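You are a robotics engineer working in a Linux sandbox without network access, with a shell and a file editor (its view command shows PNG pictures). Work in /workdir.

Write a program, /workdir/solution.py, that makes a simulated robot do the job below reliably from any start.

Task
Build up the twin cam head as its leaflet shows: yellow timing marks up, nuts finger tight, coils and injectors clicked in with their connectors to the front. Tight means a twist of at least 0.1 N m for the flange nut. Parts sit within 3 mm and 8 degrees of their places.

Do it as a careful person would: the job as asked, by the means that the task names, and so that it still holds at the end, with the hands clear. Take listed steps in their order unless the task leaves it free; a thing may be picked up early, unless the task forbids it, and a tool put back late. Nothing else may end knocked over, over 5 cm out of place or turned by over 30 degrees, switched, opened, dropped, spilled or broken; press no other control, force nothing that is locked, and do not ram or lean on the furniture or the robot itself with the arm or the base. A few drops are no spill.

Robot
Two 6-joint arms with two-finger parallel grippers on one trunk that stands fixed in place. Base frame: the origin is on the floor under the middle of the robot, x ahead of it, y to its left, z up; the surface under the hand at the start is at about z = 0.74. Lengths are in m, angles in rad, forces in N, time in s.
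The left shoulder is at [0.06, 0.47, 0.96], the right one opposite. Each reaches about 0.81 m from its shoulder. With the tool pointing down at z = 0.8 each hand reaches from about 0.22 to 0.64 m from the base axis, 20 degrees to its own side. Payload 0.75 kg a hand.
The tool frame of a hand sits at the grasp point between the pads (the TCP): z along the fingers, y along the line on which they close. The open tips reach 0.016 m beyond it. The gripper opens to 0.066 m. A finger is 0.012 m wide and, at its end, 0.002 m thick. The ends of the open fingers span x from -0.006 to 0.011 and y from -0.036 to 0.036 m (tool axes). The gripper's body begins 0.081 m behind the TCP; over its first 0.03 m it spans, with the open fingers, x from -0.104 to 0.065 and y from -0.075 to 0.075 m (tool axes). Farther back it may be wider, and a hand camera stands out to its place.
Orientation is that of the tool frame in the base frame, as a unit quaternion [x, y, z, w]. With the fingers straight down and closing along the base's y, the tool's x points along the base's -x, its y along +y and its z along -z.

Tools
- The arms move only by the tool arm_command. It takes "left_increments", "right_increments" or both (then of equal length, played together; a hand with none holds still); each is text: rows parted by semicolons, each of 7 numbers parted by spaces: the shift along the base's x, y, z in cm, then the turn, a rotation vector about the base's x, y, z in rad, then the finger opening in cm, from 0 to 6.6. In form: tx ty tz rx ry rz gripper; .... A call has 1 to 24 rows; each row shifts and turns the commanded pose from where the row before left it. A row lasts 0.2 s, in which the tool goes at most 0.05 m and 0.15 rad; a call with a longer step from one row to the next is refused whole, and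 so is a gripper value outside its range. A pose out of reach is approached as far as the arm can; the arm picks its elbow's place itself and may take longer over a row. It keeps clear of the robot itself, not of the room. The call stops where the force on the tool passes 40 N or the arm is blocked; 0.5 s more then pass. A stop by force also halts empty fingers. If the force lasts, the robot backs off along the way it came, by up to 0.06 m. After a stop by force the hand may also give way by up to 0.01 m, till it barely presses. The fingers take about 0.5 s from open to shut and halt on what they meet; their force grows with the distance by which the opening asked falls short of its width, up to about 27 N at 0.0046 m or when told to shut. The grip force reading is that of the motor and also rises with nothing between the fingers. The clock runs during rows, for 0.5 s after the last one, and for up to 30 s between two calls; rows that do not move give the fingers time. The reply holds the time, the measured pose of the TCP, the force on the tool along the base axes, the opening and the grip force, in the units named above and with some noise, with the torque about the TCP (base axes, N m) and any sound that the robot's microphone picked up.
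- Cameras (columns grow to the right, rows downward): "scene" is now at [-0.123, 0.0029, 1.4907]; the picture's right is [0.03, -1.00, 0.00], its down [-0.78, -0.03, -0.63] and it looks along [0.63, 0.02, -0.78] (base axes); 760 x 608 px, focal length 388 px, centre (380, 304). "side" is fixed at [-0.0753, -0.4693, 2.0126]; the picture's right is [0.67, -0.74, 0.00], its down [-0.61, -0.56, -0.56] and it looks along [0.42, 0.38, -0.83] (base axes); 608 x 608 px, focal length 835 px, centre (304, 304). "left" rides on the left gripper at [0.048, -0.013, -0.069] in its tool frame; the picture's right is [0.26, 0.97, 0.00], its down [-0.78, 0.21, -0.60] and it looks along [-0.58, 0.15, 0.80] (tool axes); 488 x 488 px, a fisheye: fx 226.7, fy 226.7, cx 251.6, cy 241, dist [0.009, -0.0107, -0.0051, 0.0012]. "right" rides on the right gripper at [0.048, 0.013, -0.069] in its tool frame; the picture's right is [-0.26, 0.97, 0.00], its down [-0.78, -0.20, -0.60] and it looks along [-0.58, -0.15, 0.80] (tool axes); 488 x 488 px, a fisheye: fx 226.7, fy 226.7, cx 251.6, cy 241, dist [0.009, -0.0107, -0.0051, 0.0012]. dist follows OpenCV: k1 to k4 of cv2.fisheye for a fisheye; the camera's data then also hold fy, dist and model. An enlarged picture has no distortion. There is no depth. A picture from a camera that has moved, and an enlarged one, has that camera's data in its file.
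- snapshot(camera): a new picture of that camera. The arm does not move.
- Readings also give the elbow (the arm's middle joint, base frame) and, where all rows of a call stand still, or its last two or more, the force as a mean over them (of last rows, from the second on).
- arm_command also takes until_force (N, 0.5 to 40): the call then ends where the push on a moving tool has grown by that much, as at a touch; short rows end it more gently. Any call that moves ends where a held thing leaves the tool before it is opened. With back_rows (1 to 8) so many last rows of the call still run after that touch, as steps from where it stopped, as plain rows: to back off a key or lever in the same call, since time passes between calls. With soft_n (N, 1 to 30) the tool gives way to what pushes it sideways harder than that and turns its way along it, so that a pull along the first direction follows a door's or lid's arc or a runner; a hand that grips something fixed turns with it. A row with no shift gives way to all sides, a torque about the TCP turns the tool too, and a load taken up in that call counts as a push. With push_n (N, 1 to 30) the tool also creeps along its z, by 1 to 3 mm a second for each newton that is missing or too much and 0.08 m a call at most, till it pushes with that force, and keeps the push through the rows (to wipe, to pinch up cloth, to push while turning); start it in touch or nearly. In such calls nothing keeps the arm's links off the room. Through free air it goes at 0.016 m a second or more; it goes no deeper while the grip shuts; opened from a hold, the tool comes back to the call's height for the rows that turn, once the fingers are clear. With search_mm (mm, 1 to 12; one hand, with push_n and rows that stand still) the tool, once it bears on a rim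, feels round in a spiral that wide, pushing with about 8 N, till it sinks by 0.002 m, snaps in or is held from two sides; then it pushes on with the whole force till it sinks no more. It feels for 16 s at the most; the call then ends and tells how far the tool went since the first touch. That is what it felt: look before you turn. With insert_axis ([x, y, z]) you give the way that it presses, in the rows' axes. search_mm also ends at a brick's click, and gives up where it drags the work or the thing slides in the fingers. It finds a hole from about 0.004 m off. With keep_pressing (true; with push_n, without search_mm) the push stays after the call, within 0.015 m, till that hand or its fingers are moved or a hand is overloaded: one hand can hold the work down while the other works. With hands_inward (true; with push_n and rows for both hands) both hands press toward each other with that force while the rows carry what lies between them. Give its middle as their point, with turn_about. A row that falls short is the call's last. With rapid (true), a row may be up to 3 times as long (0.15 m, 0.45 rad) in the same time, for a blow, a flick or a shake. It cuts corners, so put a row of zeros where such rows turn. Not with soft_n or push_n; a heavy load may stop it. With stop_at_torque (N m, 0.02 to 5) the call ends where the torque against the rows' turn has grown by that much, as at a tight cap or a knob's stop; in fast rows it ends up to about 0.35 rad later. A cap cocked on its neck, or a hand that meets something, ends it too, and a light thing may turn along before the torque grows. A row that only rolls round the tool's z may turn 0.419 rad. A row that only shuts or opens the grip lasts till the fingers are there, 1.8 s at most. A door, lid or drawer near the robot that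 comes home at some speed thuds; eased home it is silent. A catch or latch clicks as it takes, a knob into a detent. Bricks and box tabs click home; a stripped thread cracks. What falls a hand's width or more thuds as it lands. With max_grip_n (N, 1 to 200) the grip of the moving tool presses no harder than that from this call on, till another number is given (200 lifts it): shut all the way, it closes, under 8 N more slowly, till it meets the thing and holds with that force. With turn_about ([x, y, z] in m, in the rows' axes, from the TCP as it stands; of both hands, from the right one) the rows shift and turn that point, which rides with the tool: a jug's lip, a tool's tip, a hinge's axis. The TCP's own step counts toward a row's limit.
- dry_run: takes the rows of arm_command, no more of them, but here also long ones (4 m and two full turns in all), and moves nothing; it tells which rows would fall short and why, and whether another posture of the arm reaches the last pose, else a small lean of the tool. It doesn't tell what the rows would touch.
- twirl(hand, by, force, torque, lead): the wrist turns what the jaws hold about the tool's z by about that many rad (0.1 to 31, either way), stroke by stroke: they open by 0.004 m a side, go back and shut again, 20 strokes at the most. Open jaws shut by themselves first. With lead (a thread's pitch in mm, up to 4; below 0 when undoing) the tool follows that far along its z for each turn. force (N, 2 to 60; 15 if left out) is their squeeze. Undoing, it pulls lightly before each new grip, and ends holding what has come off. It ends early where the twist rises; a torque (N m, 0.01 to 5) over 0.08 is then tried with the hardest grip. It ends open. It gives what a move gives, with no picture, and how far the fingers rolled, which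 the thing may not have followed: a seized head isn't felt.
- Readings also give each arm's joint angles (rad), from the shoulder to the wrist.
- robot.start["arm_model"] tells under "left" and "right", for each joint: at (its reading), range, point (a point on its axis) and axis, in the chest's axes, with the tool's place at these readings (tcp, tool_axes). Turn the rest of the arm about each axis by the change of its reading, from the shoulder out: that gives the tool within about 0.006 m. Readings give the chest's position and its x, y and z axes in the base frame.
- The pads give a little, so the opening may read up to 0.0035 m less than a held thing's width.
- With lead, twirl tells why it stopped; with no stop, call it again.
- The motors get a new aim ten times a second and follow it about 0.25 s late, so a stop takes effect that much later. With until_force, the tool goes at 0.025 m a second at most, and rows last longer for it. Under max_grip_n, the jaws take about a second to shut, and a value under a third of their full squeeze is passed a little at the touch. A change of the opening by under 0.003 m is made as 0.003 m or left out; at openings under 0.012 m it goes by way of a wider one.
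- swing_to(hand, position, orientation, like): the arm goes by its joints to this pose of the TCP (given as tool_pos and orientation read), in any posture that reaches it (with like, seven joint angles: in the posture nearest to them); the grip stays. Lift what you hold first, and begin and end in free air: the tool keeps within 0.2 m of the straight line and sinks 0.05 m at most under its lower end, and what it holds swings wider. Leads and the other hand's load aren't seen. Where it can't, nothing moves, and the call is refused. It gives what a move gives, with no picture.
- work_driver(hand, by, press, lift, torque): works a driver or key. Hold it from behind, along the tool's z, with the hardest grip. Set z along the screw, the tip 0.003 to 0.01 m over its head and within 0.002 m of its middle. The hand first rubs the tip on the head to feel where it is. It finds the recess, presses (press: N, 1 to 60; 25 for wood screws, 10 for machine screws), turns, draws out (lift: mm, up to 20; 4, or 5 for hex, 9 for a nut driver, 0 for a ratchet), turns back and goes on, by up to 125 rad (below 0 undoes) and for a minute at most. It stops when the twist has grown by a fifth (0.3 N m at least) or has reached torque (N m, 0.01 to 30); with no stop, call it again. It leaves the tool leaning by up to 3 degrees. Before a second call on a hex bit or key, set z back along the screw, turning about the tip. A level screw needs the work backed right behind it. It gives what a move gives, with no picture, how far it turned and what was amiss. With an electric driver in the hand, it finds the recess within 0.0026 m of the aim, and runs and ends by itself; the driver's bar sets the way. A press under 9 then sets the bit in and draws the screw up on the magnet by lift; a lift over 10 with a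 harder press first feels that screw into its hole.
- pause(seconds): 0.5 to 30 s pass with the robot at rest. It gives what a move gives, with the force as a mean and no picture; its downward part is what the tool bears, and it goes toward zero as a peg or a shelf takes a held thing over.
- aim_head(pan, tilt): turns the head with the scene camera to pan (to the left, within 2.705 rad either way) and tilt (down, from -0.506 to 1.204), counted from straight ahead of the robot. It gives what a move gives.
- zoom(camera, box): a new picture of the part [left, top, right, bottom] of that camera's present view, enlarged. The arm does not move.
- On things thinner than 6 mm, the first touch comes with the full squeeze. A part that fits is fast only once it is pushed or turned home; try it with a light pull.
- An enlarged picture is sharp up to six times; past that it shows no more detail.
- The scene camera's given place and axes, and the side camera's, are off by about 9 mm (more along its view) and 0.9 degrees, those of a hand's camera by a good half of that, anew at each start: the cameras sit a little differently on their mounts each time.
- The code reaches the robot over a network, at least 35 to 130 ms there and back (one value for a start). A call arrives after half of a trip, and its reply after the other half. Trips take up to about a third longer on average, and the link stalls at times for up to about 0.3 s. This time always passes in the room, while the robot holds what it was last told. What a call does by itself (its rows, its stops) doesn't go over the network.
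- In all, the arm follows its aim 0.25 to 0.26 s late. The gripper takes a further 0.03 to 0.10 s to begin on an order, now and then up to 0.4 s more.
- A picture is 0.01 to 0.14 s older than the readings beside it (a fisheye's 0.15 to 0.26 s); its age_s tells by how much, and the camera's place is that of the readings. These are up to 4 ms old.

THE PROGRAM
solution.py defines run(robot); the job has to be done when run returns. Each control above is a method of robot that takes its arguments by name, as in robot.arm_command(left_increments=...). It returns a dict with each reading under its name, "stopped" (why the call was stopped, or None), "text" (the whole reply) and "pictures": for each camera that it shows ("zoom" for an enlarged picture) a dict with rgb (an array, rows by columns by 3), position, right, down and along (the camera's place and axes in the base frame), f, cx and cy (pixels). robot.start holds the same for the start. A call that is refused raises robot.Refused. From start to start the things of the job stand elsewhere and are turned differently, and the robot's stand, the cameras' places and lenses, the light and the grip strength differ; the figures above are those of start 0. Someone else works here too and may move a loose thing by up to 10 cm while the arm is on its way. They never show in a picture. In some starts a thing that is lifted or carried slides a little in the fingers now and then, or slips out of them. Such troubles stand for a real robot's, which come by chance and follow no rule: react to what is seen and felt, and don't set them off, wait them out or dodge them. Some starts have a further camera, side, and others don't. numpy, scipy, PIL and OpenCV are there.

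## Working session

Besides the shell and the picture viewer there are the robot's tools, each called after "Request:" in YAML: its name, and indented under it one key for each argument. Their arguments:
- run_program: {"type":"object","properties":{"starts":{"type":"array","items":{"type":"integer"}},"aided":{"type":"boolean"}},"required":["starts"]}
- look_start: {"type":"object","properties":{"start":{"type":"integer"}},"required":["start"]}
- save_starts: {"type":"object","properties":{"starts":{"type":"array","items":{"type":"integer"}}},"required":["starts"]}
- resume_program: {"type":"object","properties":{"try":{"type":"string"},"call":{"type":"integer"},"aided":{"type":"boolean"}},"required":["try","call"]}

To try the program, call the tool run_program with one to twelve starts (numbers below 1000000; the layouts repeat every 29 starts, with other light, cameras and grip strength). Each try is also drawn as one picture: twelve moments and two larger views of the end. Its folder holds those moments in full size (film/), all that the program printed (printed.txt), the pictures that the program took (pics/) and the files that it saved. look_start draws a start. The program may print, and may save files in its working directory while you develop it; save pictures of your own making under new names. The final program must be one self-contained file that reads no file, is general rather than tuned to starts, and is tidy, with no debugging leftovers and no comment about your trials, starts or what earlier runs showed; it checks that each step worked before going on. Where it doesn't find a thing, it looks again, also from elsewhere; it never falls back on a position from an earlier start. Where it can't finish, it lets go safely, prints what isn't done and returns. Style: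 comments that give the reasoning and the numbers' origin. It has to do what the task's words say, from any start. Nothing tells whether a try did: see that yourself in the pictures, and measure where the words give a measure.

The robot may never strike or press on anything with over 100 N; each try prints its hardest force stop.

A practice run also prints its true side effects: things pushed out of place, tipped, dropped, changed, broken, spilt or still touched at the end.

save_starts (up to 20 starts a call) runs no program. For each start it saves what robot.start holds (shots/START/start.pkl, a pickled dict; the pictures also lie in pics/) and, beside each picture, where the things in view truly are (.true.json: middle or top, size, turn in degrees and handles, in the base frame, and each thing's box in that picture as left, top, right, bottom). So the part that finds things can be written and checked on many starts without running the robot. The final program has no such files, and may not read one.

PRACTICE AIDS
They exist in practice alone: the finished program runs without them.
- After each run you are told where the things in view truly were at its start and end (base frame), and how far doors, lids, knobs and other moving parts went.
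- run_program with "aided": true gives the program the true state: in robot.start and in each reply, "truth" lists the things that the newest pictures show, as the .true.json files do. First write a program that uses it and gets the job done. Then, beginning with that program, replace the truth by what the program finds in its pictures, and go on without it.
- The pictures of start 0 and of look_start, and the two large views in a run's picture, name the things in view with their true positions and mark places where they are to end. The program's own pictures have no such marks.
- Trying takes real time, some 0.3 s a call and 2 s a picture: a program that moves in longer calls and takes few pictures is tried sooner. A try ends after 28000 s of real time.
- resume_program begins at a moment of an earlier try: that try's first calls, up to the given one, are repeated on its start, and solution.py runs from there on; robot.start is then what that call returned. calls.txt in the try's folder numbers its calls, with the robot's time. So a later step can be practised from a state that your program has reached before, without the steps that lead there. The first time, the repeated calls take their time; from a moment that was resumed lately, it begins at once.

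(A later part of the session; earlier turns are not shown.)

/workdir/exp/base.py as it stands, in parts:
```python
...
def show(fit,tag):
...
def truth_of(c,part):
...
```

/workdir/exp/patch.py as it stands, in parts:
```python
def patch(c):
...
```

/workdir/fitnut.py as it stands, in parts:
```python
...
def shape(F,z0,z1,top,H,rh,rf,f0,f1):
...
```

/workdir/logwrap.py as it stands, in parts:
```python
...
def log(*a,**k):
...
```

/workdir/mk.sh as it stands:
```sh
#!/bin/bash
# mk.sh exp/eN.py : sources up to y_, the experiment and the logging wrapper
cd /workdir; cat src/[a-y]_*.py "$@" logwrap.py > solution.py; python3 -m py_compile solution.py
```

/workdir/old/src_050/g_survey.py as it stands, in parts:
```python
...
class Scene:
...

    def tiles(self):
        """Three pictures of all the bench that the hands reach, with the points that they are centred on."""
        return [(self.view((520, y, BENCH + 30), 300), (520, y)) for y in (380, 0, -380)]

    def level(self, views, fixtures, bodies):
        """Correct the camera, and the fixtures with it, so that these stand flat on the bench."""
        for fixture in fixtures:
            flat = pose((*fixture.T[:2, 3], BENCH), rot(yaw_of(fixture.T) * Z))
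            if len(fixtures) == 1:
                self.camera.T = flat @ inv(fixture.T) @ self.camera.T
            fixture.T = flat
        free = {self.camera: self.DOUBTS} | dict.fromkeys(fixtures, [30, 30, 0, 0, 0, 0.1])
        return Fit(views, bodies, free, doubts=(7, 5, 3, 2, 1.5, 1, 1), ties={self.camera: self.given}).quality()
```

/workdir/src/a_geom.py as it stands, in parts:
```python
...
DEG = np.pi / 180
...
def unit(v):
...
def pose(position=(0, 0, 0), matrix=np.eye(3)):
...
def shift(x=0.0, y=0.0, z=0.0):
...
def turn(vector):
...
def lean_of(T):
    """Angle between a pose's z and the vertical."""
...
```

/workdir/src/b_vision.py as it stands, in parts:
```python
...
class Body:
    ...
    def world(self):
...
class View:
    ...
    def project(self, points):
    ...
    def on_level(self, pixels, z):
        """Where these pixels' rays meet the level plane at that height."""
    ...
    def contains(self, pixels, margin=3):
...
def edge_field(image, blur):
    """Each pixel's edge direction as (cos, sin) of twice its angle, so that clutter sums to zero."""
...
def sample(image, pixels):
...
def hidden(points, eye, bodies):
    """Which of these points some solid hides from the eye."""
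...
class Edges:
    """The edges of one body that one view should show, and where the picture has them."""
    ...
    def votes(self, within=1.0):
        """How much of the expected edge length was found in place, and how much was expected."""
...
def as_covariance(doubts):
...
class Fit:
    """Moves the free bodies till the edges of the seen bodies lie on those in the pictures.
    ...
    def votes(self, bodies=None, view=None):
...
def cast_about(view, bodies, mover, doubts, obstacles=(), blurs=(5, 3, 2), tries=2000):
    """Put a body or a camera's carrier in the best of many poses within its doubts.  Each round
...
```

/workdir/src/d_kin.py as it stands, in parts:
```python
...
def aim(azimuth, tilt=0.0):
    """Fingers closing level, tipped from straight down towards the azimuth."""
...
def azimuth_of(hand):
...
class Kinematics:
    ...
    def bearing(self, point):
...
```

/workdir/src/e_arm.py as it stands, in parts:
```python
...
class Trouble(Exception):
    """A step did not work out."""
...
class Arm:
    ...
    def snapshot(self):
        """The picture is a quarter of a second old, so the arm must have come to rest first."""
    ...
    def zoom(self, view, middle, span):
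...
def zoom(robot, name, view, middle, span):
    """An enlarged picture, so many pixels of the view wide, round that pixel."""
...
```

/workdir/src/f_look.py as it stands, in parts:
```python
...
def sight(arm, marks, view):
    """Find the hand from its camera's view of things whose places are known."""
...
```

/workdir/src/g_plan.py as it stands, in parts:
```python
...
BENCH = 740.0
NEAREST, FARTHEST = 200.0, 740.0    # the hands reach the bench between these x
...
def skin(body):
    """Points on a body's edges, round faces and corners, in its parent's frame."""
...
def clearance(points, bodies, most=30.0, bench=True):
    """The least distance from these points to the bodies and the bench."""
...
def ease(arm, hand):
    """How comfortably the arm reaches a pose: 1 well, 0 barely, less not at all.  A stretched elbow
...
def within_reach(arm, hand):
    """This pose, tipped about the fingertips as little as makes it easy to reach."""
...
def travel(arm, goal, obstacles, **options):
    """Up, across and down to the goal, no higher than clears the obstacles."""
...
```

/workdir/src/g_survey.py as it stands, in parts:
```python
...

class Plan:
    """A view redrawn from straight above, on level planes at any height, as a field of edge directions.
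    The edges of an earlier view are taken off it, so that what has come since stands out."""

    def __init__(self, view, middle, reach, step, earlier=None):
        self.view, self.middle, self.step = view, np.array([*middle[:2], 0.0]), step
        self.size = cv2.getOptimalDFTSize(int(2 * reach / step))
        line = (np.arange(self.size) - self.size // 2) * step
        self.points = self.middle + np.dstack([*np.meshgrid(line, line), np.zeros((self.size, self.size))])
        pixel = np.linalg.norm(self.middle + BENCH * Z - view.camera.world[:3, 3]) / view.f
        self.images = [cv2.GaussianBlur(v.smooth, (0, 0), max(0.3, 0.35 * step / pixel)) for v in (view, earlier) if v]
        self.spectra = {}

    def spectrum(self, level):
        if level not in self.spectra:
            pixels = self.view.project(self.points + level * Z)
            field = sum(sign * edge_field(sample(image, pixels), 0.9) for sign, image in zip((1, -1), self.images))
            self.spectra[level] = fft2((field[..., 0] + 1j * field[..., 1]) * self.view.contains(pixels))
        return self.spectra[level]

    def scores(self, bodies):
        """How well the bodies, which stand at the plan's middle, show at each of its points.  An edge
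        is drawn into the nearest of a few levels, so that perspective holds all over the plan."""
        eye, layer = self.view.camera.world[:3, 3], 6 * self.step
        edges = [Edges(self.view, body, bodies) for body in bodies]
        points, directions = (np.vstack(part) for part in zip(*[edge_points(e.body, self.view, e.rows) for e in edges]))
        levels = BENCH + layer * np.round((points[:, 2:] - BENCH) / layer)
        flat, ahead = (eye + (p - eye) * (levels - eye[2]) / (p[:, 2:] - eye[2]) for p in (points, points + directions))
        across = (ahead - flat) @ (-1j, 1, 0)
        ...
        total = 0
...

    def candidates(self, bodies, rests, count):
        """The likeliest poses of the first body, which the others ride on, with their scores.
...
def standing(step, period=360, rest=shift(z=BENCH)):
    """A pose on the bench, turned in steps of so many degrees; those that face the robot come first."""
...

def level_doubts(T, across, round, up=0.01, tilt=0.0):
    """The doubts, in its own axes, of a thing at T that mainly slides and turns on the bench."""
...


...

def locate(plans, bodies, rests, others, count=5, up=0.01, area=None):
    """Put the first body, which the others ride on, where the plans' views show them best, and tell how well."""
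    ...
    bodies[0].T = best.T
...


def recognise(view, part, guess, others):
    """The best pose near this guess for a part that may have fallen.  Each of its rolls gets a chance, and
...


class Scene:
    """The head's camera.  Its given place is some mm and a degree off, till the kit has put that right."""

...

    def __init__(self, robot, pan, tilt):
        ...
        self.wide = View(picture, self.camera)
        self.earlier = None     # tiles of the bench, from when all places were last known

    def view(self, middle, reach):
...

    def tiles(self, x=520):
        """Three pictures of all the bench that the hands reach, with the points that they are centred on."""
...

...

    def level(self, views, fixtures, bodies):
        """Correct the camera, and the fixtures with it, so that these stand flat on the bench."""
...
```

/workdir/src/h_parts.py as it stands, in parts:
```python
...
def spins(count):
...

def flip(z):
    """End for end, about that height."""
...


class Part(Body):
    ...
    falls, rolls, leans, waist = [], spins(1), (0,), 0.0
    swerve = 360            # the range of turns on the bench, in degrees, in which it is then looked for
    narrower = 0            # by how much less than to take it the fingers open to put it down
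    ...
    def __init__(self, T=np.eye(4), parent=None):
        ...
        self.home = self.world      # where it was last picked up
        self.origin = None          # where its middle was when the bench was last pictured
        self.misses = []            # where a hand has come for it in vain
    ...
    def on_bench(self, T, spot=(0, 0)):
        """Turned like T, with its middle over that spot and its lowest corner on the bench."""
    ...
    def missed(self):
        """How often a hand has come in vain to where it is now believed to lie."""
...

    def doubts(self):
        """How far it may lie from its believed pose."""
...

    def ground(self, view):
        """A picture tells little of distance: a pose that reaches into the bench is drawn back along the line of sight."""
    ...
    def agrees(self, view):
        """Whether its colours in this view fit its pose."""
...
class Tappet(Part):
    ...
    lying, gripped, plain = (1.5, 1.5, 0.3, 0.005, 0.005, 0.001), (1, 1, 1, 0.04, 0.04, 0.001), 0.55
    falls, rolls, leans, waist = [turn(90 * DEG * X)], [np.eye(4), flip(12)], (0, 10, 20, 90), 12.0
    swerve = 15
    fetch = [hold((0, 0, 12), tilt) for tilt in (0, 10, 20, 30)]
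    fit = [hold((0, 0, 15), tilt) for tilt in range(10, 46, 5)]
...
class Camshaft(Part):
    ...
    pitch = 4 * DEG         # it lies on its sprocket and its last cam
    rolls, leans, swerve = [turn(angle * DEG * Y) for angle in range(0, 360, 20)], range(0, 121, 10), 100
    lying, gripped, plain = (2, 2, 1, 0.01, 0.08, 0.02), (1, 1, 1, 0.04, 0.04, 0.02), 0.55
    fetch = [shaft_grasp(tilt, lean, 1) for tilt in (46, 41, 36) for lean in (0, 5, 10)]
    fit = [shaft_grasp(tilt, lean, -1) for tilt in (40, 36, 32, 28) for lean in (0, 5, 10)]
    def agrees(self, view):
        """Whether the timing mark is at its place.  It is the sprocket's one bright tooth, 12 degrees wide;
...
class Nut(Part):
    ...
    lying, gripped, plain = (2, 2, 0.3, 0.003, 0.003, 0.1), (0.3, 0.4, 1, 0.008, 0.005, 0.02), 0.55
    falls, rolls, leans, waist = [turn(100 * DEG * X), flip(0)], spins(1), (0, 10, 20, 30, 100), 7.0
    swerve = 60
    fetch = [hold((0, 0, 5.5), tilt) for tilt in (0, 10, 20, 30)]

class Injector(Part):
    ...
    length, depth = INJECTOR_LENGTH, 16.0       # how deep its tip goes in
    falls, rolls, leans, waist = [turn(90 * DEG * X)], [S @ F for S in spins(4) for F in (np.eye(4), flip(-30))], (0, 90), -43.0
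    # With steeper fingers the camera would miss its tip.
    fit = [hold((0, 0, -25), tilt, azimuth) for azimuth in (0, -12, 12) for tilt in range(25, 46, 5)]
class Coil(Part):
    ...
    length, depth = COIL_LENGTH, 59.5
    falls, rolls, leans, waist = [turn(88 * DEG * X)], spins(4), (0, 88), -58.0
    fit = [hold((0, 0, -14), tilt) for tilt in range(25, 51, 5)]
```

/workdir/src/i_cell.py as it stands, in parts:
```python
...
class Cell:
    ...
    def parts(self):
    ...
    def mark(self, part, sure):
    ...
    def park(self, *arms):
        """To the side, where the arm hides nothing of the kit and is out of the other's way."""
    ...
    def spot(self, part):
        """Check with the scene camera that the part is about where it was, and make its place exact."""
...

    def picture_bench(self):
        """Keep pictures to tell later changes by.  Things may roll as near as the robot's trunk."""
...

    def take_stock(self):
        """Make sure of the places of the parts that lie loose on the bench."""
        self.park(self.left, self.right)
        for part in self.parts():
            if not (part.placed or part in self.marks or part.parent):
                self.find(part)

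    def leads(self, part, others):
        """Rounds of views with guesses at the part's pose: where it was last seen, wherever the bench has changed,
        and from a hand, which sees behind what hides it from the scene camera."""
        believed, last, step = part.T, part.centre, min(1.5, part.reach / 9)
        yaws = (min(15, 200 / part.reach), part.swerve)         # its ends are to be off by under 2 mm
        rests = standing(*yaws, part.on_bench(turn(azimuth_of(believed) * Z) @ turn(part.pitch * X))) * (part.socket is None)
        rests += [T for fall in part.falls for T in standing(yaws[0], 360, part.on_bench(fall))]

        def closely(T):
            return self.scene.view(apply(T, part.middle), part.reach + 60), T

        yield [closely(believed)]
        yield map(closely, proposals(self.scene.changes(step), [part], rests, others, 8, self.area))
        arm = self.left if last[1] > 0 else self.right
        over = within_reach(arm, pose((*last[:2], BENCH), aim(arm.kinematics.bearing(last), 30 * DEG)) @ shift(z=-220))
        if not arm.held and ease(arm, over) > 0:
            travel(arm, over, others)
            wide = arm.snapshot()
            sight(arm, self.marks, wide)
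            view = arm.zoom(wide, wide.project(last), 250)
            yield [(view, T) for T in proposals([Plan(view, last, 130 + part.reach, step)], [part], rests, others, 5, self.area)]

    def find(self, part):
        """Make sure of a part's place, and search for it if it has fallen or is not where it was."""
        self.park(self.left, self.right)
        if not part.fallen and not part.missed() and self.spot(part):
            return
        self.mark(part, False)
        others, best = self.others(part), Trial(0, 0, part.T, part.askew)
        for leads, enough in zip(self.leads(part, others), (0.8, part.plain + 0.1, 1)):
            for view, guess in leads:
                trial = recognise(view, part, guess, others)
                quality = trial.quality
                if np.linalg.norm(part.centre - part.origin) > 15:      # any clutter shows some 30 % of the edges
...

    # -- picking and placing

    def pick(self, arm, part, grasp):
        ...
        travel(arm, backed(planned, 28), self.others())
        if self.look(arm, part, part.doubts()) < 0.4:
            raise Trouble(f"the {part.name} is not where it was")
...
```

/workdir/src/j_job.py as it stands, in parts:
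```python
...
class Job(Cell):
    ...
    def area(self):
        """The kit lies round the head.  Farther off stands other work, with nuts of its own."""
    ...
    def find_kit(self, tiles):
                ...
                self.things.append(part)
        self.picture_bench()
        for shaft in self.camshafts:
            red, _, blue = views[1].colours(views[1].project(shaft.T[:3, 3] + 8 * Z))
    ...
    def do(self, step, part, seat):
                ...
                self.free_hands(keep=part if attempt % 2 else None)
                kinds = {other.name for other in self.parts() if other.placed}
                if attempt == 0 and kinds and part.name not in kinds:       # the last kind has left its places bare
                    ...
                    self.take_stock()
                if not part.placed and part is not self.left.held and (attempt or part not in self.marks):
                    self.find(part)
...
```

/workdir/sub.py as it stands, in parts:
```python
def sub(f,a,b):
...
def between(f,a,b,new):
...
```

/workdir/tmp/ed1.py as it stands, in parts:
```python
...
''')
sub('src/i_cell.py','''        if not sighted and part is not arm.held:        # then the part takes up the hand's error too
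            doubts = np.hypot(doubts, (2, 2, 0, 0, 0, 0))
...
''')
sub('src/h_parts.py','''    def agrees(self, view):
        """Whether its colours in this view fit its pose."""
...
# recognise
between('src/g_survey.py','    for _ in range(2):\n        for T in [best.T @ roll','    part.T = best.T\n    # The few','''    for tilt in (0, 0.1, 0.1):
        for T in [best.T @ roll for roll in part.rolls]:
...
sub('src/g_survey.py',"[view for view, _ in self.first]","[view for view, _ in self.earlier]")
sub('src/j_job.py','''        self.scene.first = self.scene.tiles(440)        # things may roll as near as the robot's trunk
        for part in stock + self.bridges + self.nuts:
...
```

View /workdir/tmp/m.jpg

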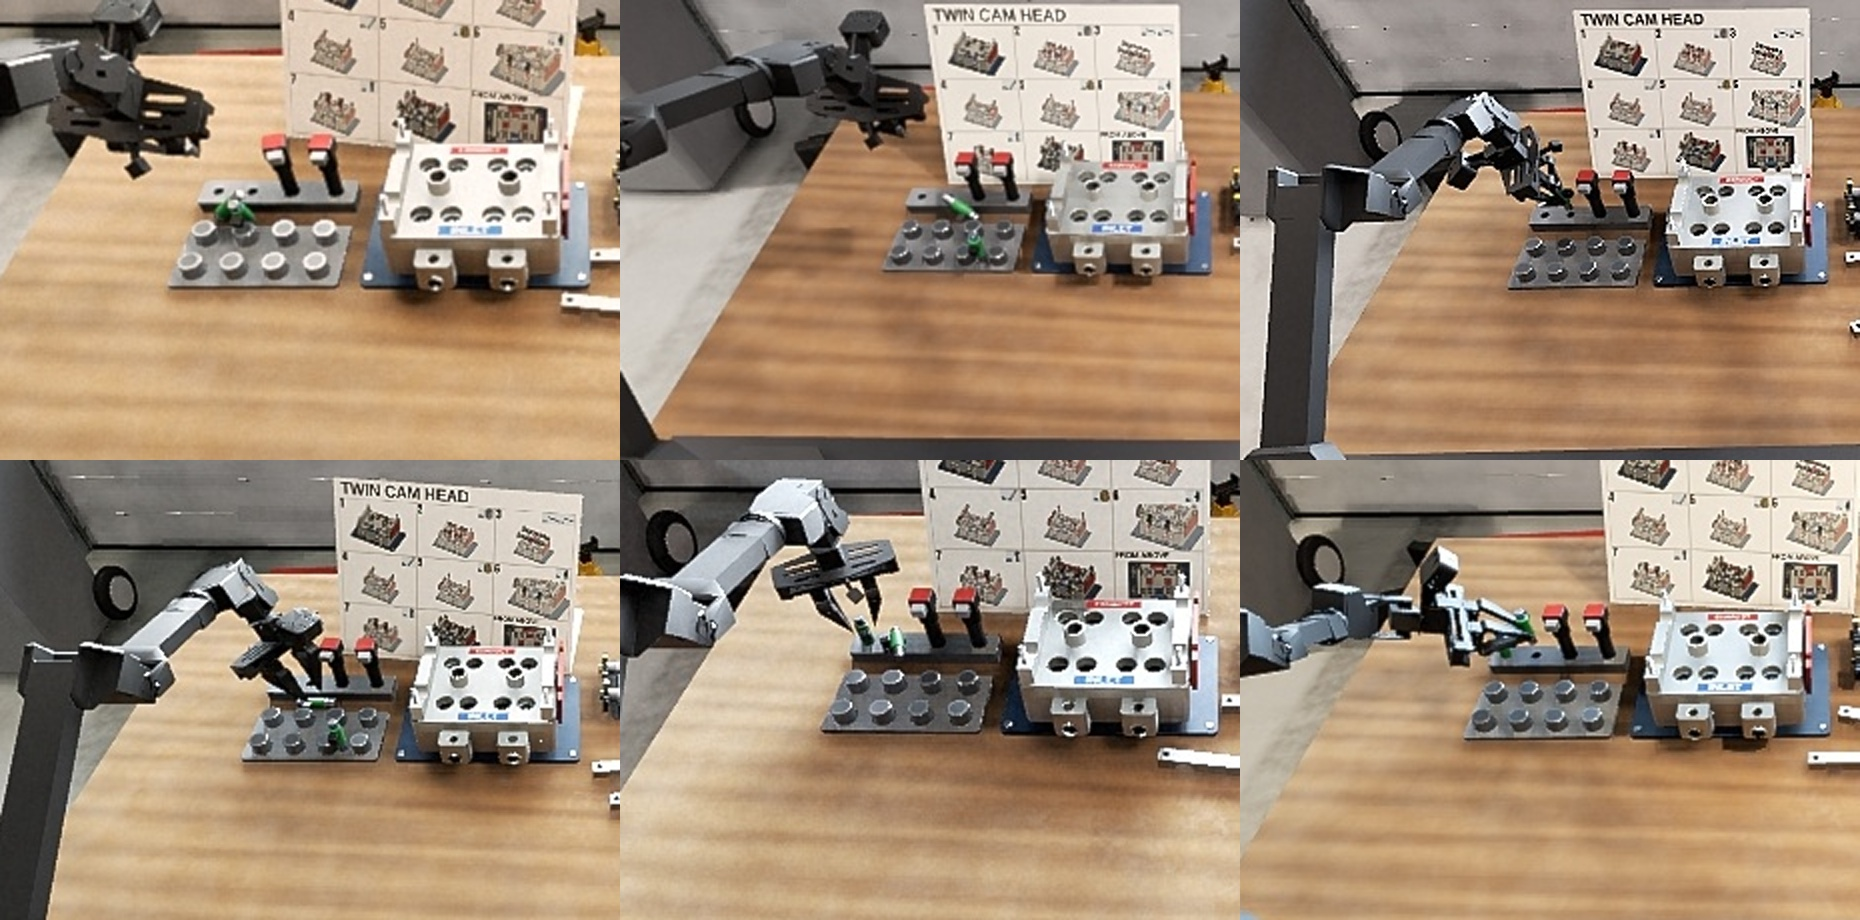

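```bash
cd /workdir && for r in runs/04[0-9]_start* runs/053_start*; do if grep -q "LOST" $r/log.txt 2>/dev/null && ! grep -q "^DROP" $r/log.txt; then echo "${r#runs/} picks $(grep -c ' grip ' $r/log.txt): $(grep LOST $r/log.txt | sed 's/[][]/ /g' | awk '{printf "%s(%.0f,%.0f,%.0f) ",$2,$3,$4,$5}')"; fi; done; for r in runs/053_start*; do echo -n "${r#runs/053_start}:$(grep -c ' grip ' $r/log.txt) "; done
```

```text
042_start0 picks 10: nut(520,222,897) 
046_start14 picks 28: nut(678,224,900) 
046_start2 picks 29: injector(480,186,825) 
046_start5 picks 32: coil(594,87,917) 
046_start6 picks 15: tappet(595,469,882) tappet(535,366,768) tappet(539,365,766) tappet(537,471,765) camshaft(690,-197,804) 
046_start7 picks 31: coil(588,89,918) 
046_start8 picks 12: camshaft(341,1,770) 
053_start30 picks 17: camshaft(564,-165,806) camshaft(453,177,864) bridge(351,10,767) 
053_start31 picks 27: nut(676,200,893) 
053_start43 picks 28: nut(667,23,875) coil(659,315,874) 
053_start8 picks 28: injector(644,490,830) 
30:17 31:27 32:28 33:18 34:28 36:27 38:28 39:28 42:29 43:28 6:28 8:28 
```

```bash
cd /workdir && cat > tmp/ed2.py <<'EOF'
import sys; sys.path.insert(0,'/workdir')
from sub import *
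f='src/g_survey.py'
between(f,'class Plan:','    def scores(self','''class Plan:
    """A view redrawn from straight above, on level planes at any height, as a field of edge directions.
    `weigh` tells how much the edges count at given points."""

    def __init__(self, view, middle, reach, step, weigh=lambda points: 1):
        self.view, self.middle, self.step, self.weigh = view, np.array([*middle[:2], 0.0]), step, weigh
        self.size = cv2.getOptimalDFTSize(int(2 * reach / step))
        line = (np.arange(self.size) - self.size // 2) * step
        self.points = self.middle + np.dstack([*np.meshgrid(line, line), np.zeros((self.size, self.size))])
        pixel = np.linalg.norm(self.middle + BENCH * Z - view.camera.world[:3, 3]) / view.f
        self.image = cv2.GaussianBlur(view.smooth, (0, 0), max(0.3, 0.35 * step / pixel))
        self.spectra = {}

    def spectrum(self, level):
        if level not in self.spectra:
            points = self.points + level * Z
            pixels = self.view.project(points)
            field = edge_field(sample(self.image, pixels), 0.9)
            self.spectra[level] = fft2((field[..., 0] + 1j * field[..., 1]) * self.view.contains(pixels) * self.weigh(points))
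        return self.spectra[level]

''')
between(f,'def level_doubts','def locate','''def level_doubts(T, across, round, up=0.01, tilt=0.0, roll=np.zeros(3)):
    """The doubts, in its own axes, of a thing at T that mainly slides and turns on the bench, and may roll."""
    axes, tilt = block_diag(T[:3, :3], T[:3, :3]), max(tilt, 0.002 * up)
    return axes.T @ as_covariance([across, across, up, tilt, tilt, round]) @ axes + as_covariance((0, 0, 0, *roll))


def proposals(plans, bodies, rests, others, count, area=None, highest=0):
    """The likeliest poses of the first body, which the others ride on.  One that would lie inside or behind other
    things is drawn along the line of sight till it lies on them, but no higher than that.  Places out of the
    hands' reach or outside the area (a point and a distance) are passed over."""
    first, eye, found = bodies[0], plans[0].view.camera.world[:3, 3], []
    for _, first.T in sorted((c for plan in plans for c in plan.candidates(bodies, rests, 16 * count)), key=lambda c: -c[0]):
        points = skin(first)
        ray = eye - points.mean(0)
        for rise in np.outer(np.arange(0, highest + 1, 2), ray / ray[2]):
            middle = points.mean(0) + rise
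            if not hidden(middle[None], eye, others)[0] and clearance(points + rise, others, 0, bench=False) > -2.5:
                if (NEAREST < middle[0] < FARTHEST and (not area or np.linalg.norm((middle - area[0])[:2]) < area[1])
                        and all(np.linalg.norm(middle - p) > 6 for p, _ in found)):
                    found.append((middle, shift(*rise) @ first.T))
                break
        if len(found) == count:
            break
    return [T for _, T in found]


Trial = namedtuple("Trial", "quality evidence T askew")


def try_pose(views, bodies, T, others, *doubts):
    """Fit the first body to the views, from that pose on.  The evidence also grows with the edges' length,
    and so tells the side with more to see from the plain one."""
    bodies[0].T = T
    fit = Fit(views, bodies, {bodies[0]: level_doubts(T, 3, 0.1, *doubts)}, others, (4, 2.5, 1.5, 1, 1))
    return Trial(fit.quality(), fit.quality() * fit.votes()[0], bodies[0].T, False)


''')
between(f,'def recognise','class Scene','''def recognise(view, part, guess, askew, others):
    """The best pose near this guess for a part that may have fallen.  Each of its rolls gets a chance, and
    a level guess is given up only where a tilt shows clearly better."""
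    best, roll = Trial(0, 0, guess, askew), 0.15 * part.axis
    for tilt in (0.1 * askew, 0.1, 0.1):
        for T in [best.T @ S for S in part.rolls]:
            trial = try_pose([view], [part], T, others, 0.01, 0.05 * best.askew, roll)
            trial = trial._replace(askew=best.askew, evidence=trial.evidence * (1 if part.agrees(view) else 0.7))
            best = max(best, trial, key=lambda trial: trial.evidence)
        part.T = best.T
        cast_about(view, [part], part, level_doubts(part.T, 3, 0.08, 5 * tilt, tilt), others, blurs=(6, 4, 2))
        trial = try_pose([view], [part], part.T, others, 30 * tilt, tilt, roll)
        if trial.quality > best.quality + 0.1 * (tilt and not best.askew):
            part.ground(view)
            best = trial._replace(T=part.T, askew=tilt > 0)
        if tilt and best.quality < 0.35:        # there is nothing to it
            break
    part.T = best.T
    # The few edges of a mostly hidden thing are too easily found in anything else.
    bare = len(Edges(view, part, [part, *others]).rows) / max(len(Edges(view, part, [part]).rows), 1)
    return best._replace(quality=best.quality * min(1, 0.5 + bare) - 0.05 * best.askew)


''')
sub(f,"        self.earlier = None     # tiles of the bench, from when all places were last known\n","""        self.earlier = self.latest = None       # overviews: from when all places were known, and the last one
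        self.change = None                      # where they differ
""")
between(f,'    def tiles(self','    def level(self','''    def tiles(self):
        """Three pictures of all the bench that the hands reach, with the points that they are centred on."""
        return [(self.view((520, y, BENCH + 30), 300), (520, y)) for y in (380, 0, -380)]

    def compare(self):
        """Take a new overview, and mark where it differs from the earlier one by more than the grain."""
        self.latest = self.view((480, 50, BENCH), 560)
        before, now = (cv2.GaussianBlur(view.smooth, (0, 0), 0.8) + 10 for view in (self.earlier or self.latest, self.latest))
        differs = np.abs(now * np.median(before / now, (0, 1)) - before).max(2) > 16
        self.change = cv2.dilate(differs.astype(np.float32), np.ones((5, 5)))

    def changed(self, points):
        return sample(self.change, self.latest.project(points))[..., 0]

    def patches(self):
        """The middle and the half width of each patch of change, as if it lay on the bench."""
        boxes = cv2.connectedComponentsWithStats(cv2.dilate(self.change, np.ones((5, 5))).astype(np.uint8))[2][1:]
        for left, top, width, height, _ in boxes[boxes[:, 4] > 170]:       # a nut makes some 350 pixels
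            corners = self.latest.on_level(list(itertools.product((left, left + width), (top, top + height))), BENCH + 10)
            yield corners.mean(0), np.ptp(corners, axis=0).max() / 2

''')
f='src/i_cell.py'
between(f,'    def picture_bench','    # -- picking and placing','''    def take_stock(self):
        """Find the waiting parts that have been moved, and keep the picture to tell later changes by."""
        self.park(self.left, self.right)
        self.scene.compare()
        for part in self.parts():
            if not part.placed and self.scene.changed(skin(part)).mean() > 0.5:
                self.find(part)
        self.scene.earlier = self.scene.latest
        for part in self.parts():
            part.origin = part.centre

    def leads(self, part, others):
        """Views, each with guesses at the part's pose: where it was last seen, wherever the bench has changed,
        and from a hand, which sees behind what hides it from the scene camera."""
        def guesses(plan, count):
            for rests, askew in attitudes:
                for T in proposals([plan], [part], rests, others, 1 if askew else count, self.area, 150):
                    yield T, askew

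        last, attitudes, step = part.centre, part.attitudes(), min(1.5, part.reach / 9)
        yield self.scene.view(last, part.reach + 60), [(part.T, part.askew)]
        for middle, reach in sorted(self.scene.patches(), key=lambda patch: np.linalg.norm(patch[0] - last))[:6]:
            log('   patch', middle, '%.0f' % reach)
            if NEAREST - 30 < middle[0] < FARTHEST + 150 and 0.3 * part.reach < reach < 300:
                view = self.scene.view(middle, max(reach, part.reach) + 50)
                yield view, guesses(Plan(view, middle, reach + part.reach, step, lambda p: 0.2 + self.scene.changed(p)), 2)
        arm = self.left if last[1] > 0 else self.right
        over = within_reach(arm, pose((*last[:2], BENCH), aim(arm.kinematics.bearing(last), 30 * DEG)) @ shift(z=-220))
        if not arm.held and ease(arm, over) > 0:
            travel(arm, over, others)
            wide = arm.snapshot()
            sight(arm, self.marks, wide)
            view = arm.zoom(wide, wide.project(last), 250)
            yield view, guesses(Plan(view, last, 130 + part.reach, step, lambda p: self.possible(p, others)), 3)

    def possible(self, points, others):
        """1 at the points where something may have come to lie: the scene camera sees a change, or nothing."""
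        unseen = hidden(points.reshape(-1, 3), self.scene.camera.T[:3, 3], others).reshape(points.shape[:-1])
        return np.maximum(self.scene.changed(points), unseen)

    def find(self, part):
        """Make sure of a part's place, and search for it if it has fallen or is not where it was."""
        self.park(self.left, self.right)
        if not part.fallen and not part.missed() and self.spot(part):
            return
        self.mark(part, False)
        self.scene.compare()
        others, best = self.others(part), Trial(0, 0, part.T, part.askew)
        for view, guesses in self.leads(part, others):
            for guess, askew in guesses:
                trial = recognise(view, part, guess, askew, others)
                quality = trial.quality
                if np.linalg.norm(part.centre - part.origin) > 15:
                    quality *= min(1, 0.4 + 0.8 * self.possible(skin(part), others).mean())
                log('   guess', part.name, '%.2f %.2f' % (trial.quality, quality), part.missed(), trial.askew, part.centre, 'lean %.0f' % (lean_of(part.T) / DEG))
                if quality > part.plain - 0.05:         # where it was missed before, it is only the last resort
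                    best = max(best, trial._replace(quality=quality * 0.85 ** part.missed()), key=lambda trial: trial.quality)
                if best.T is trial.T: show(Fit([view], [part], {}, others, (1,)), 'find_' + part.name)
                if best.quality > part.plain + 0.22:
                    break
            part.T, part.askew = best.T, best.askew
            if best.quality > part.plain + 0.1:
                break
        log('  FOUND' if best.quality else '  not found', part.name, '%.2f' % best.quality, part.askew, part.centre, 'z', part.T[:3, 2], truth_of(self, part))
        if not best.quality:
            raise Trouble(f"the {part.name} is nowhere to be seen")
        part.fallen = False

''')
f='src/h_parts.py'
between(f,'    def doubts(self):','    def ground(self','''    def attitudes(self):
        """The ways in which it may have come to rest, each as poses at all turns on the bench, and whether it
        then leans on something.  The turns are so close that its ends are off by under 2 mm."""
        step = min(15, 200 / self.reach)
        upright = standing(step, self.swerve, self.on_bench(turn(azimuth_of(self.T) * Z) @ turn(self.pitch * X)))
        return [(upright, False)] * (self.socket is None) + [
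            (standing(step, 360, self.on_bench(T)), askew) for turns, askew in ((self.falls, False), (self.slants, True)) for T in turns]

    def doubts(self, eye):
        """How far it may lie from its believed pose.  Off the bench, the scene camera's eye has left its distance open."""
        raised = self.T[2, 3] - self.on_bench(self.T)[2, 3] > 4 and np.linalg.norm(self.centre - self.origin) > 15
        if lean_of(self.T) < 0.3 and not (self.askew or raised):
            return as_covariance(self.lying)
        ray = np.r_[unit(eye - self.centre) @ self.T[:3, :3], 0, 0, 0] * (8 if self.askew or raised else 0)
        return level_doubts(self.T, 2.5, 0.08, 0.5 + self.reach / 80, 0.1 if self.askew else 0.03, 0.1 * self.axis) + np.outer(ray, ray)

''')
sub('src/i_cell.py','part.doubts()','part.doubts(self.scene.camera.T[:3, 3])')
sub(f,'''    swerve = 360 ''','''    slants = []             # the turns with which it may lean on something
    swerve = 360 ''')
sub(f,'''def flip(z):''','''def tipped(*degrees, axis=X):
    return [turn(angle * DEG * axis) for angle in degrees]


def flip(z):''')
sub(f,"[turn(90 * DEG * X)], [np.eye(4), flip(12)]","tipped(90), [np.eye(4), flip(12)]")
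sub(f,"    swerve = 15\n","    slants, swerve = tipped(20, 45, 70), 15\n")
sub(f,"range(0, 121, 10), 100\n","range(0, 121, 10), 100\n    slants = tipped(-12, 16)\n")
sub(f,"8, 180\n","8, 180\n    slants = tipped(12, 28, axis=Y)\n")
sub(f,"[turn(100 * DEG * X), flip(0)], spins(1)","tipped(100, 180), spins(12)[:2]")
sub(f,"    swerve = 60\n","    slants, swerve = tipped(30, 65, 140), 60\n")
sub(f,"[turn(90 * DEG * X)], [S @ F for S in spins(4) for F in (np.eye(4), flip(-30))], (0, 90), -43.0\n","tipped(90, -90), [S @ F for S in spins(8) for F in (np.eye(4), flip(-29))], (0, 90), -43.0\n    slants = tipped(70, 110, 50, 130, 25)\n")
sub(f,"[turn(88 * DEG * X)], spins(4), (0, 88), -58.0\n","tipped(88), spins(8), (0, 88), -58.0\n    slants = tipped(72, 104, 54, 122, 30)\n")
f='src/j_job.py'
sub(f,"        self.picture_bench()\n        for shaft","        for shaft")
between(f,'                kinds = {other.name','                if not part.placed and part is not','''                if attempt == 0:
                    self.take_stock()
                if attempt == 4:        # perhaps something else has been moved, and is in the way
                    self.take_stock()
''')
sub('src/h_parts.py',"self.origin = None          #","self.origin = self.centre   #")
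EOF
python3 tmp/ed2.py && ./mk.sh exp/base.py exp/full.py && grep -n "tiles(" src/*.py
```

```text
src/g_survey.py:152:    def tiles(self):
src/j_job.py:19:                return self.find_kit(self.scene.tiles())
```

```bash
cd /workdir && wc -l src/*.py exp/*.py && cat mk.sh && ls runs | tail -5
```

```text
    90 src/a_geom.py
   355 src/b_vision.py
   191 src/c_shapes.py
    58 src/d_kin.py
   412 src/e_arm.py
    56 src/f_look.py
    88 src/g_plan.py
   181 src/g_survey.py
   206 src/h_parts.py
   417 src/i_cell.py
   327 src/j_job.py
    18 src/z_run.py
    44 exp/base.py
    58 exp/common.py
    19 exp/drops.py
    12 exp/drops2.py
    26 exp/e1.py
    16 exp/e10.py
    22 exp/e11.py
    21 exp/e12.py
    21 exp/e13.py
    22 exp/e14.py
    25 exp/e15.py
    19 exp/e16.py
    15 exp/e17.py
    23 exp/e18.py
    29 exp/e19.py
    18 exp/e2.py
    11 exp/e20.py
    10 exp/e21.py
    17 exp/e3.py
    15 exp/e4.py
    26 exp/e5.py
    43 exp/e6.py
    15 exp/e7.py
    21 exp/e8.py
    20 exp/e9.py
     2 exp/full.py
    31 exp/patch.py
     5 exp/r1.py
    34 exp/slips.py
    19 exp/tip1.py
  3058 total
#!/bin/bash
# mk.sh exp/eN.py : sources up to y_, the experiment and the logging wrapper
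cd /workdir; cat src/[a-y]_*.py "$@" logwrap.py > solution.py; python3 -m py_compile solution.py
054_start1
054_start2
054_start3
054_start4
054_start5
```

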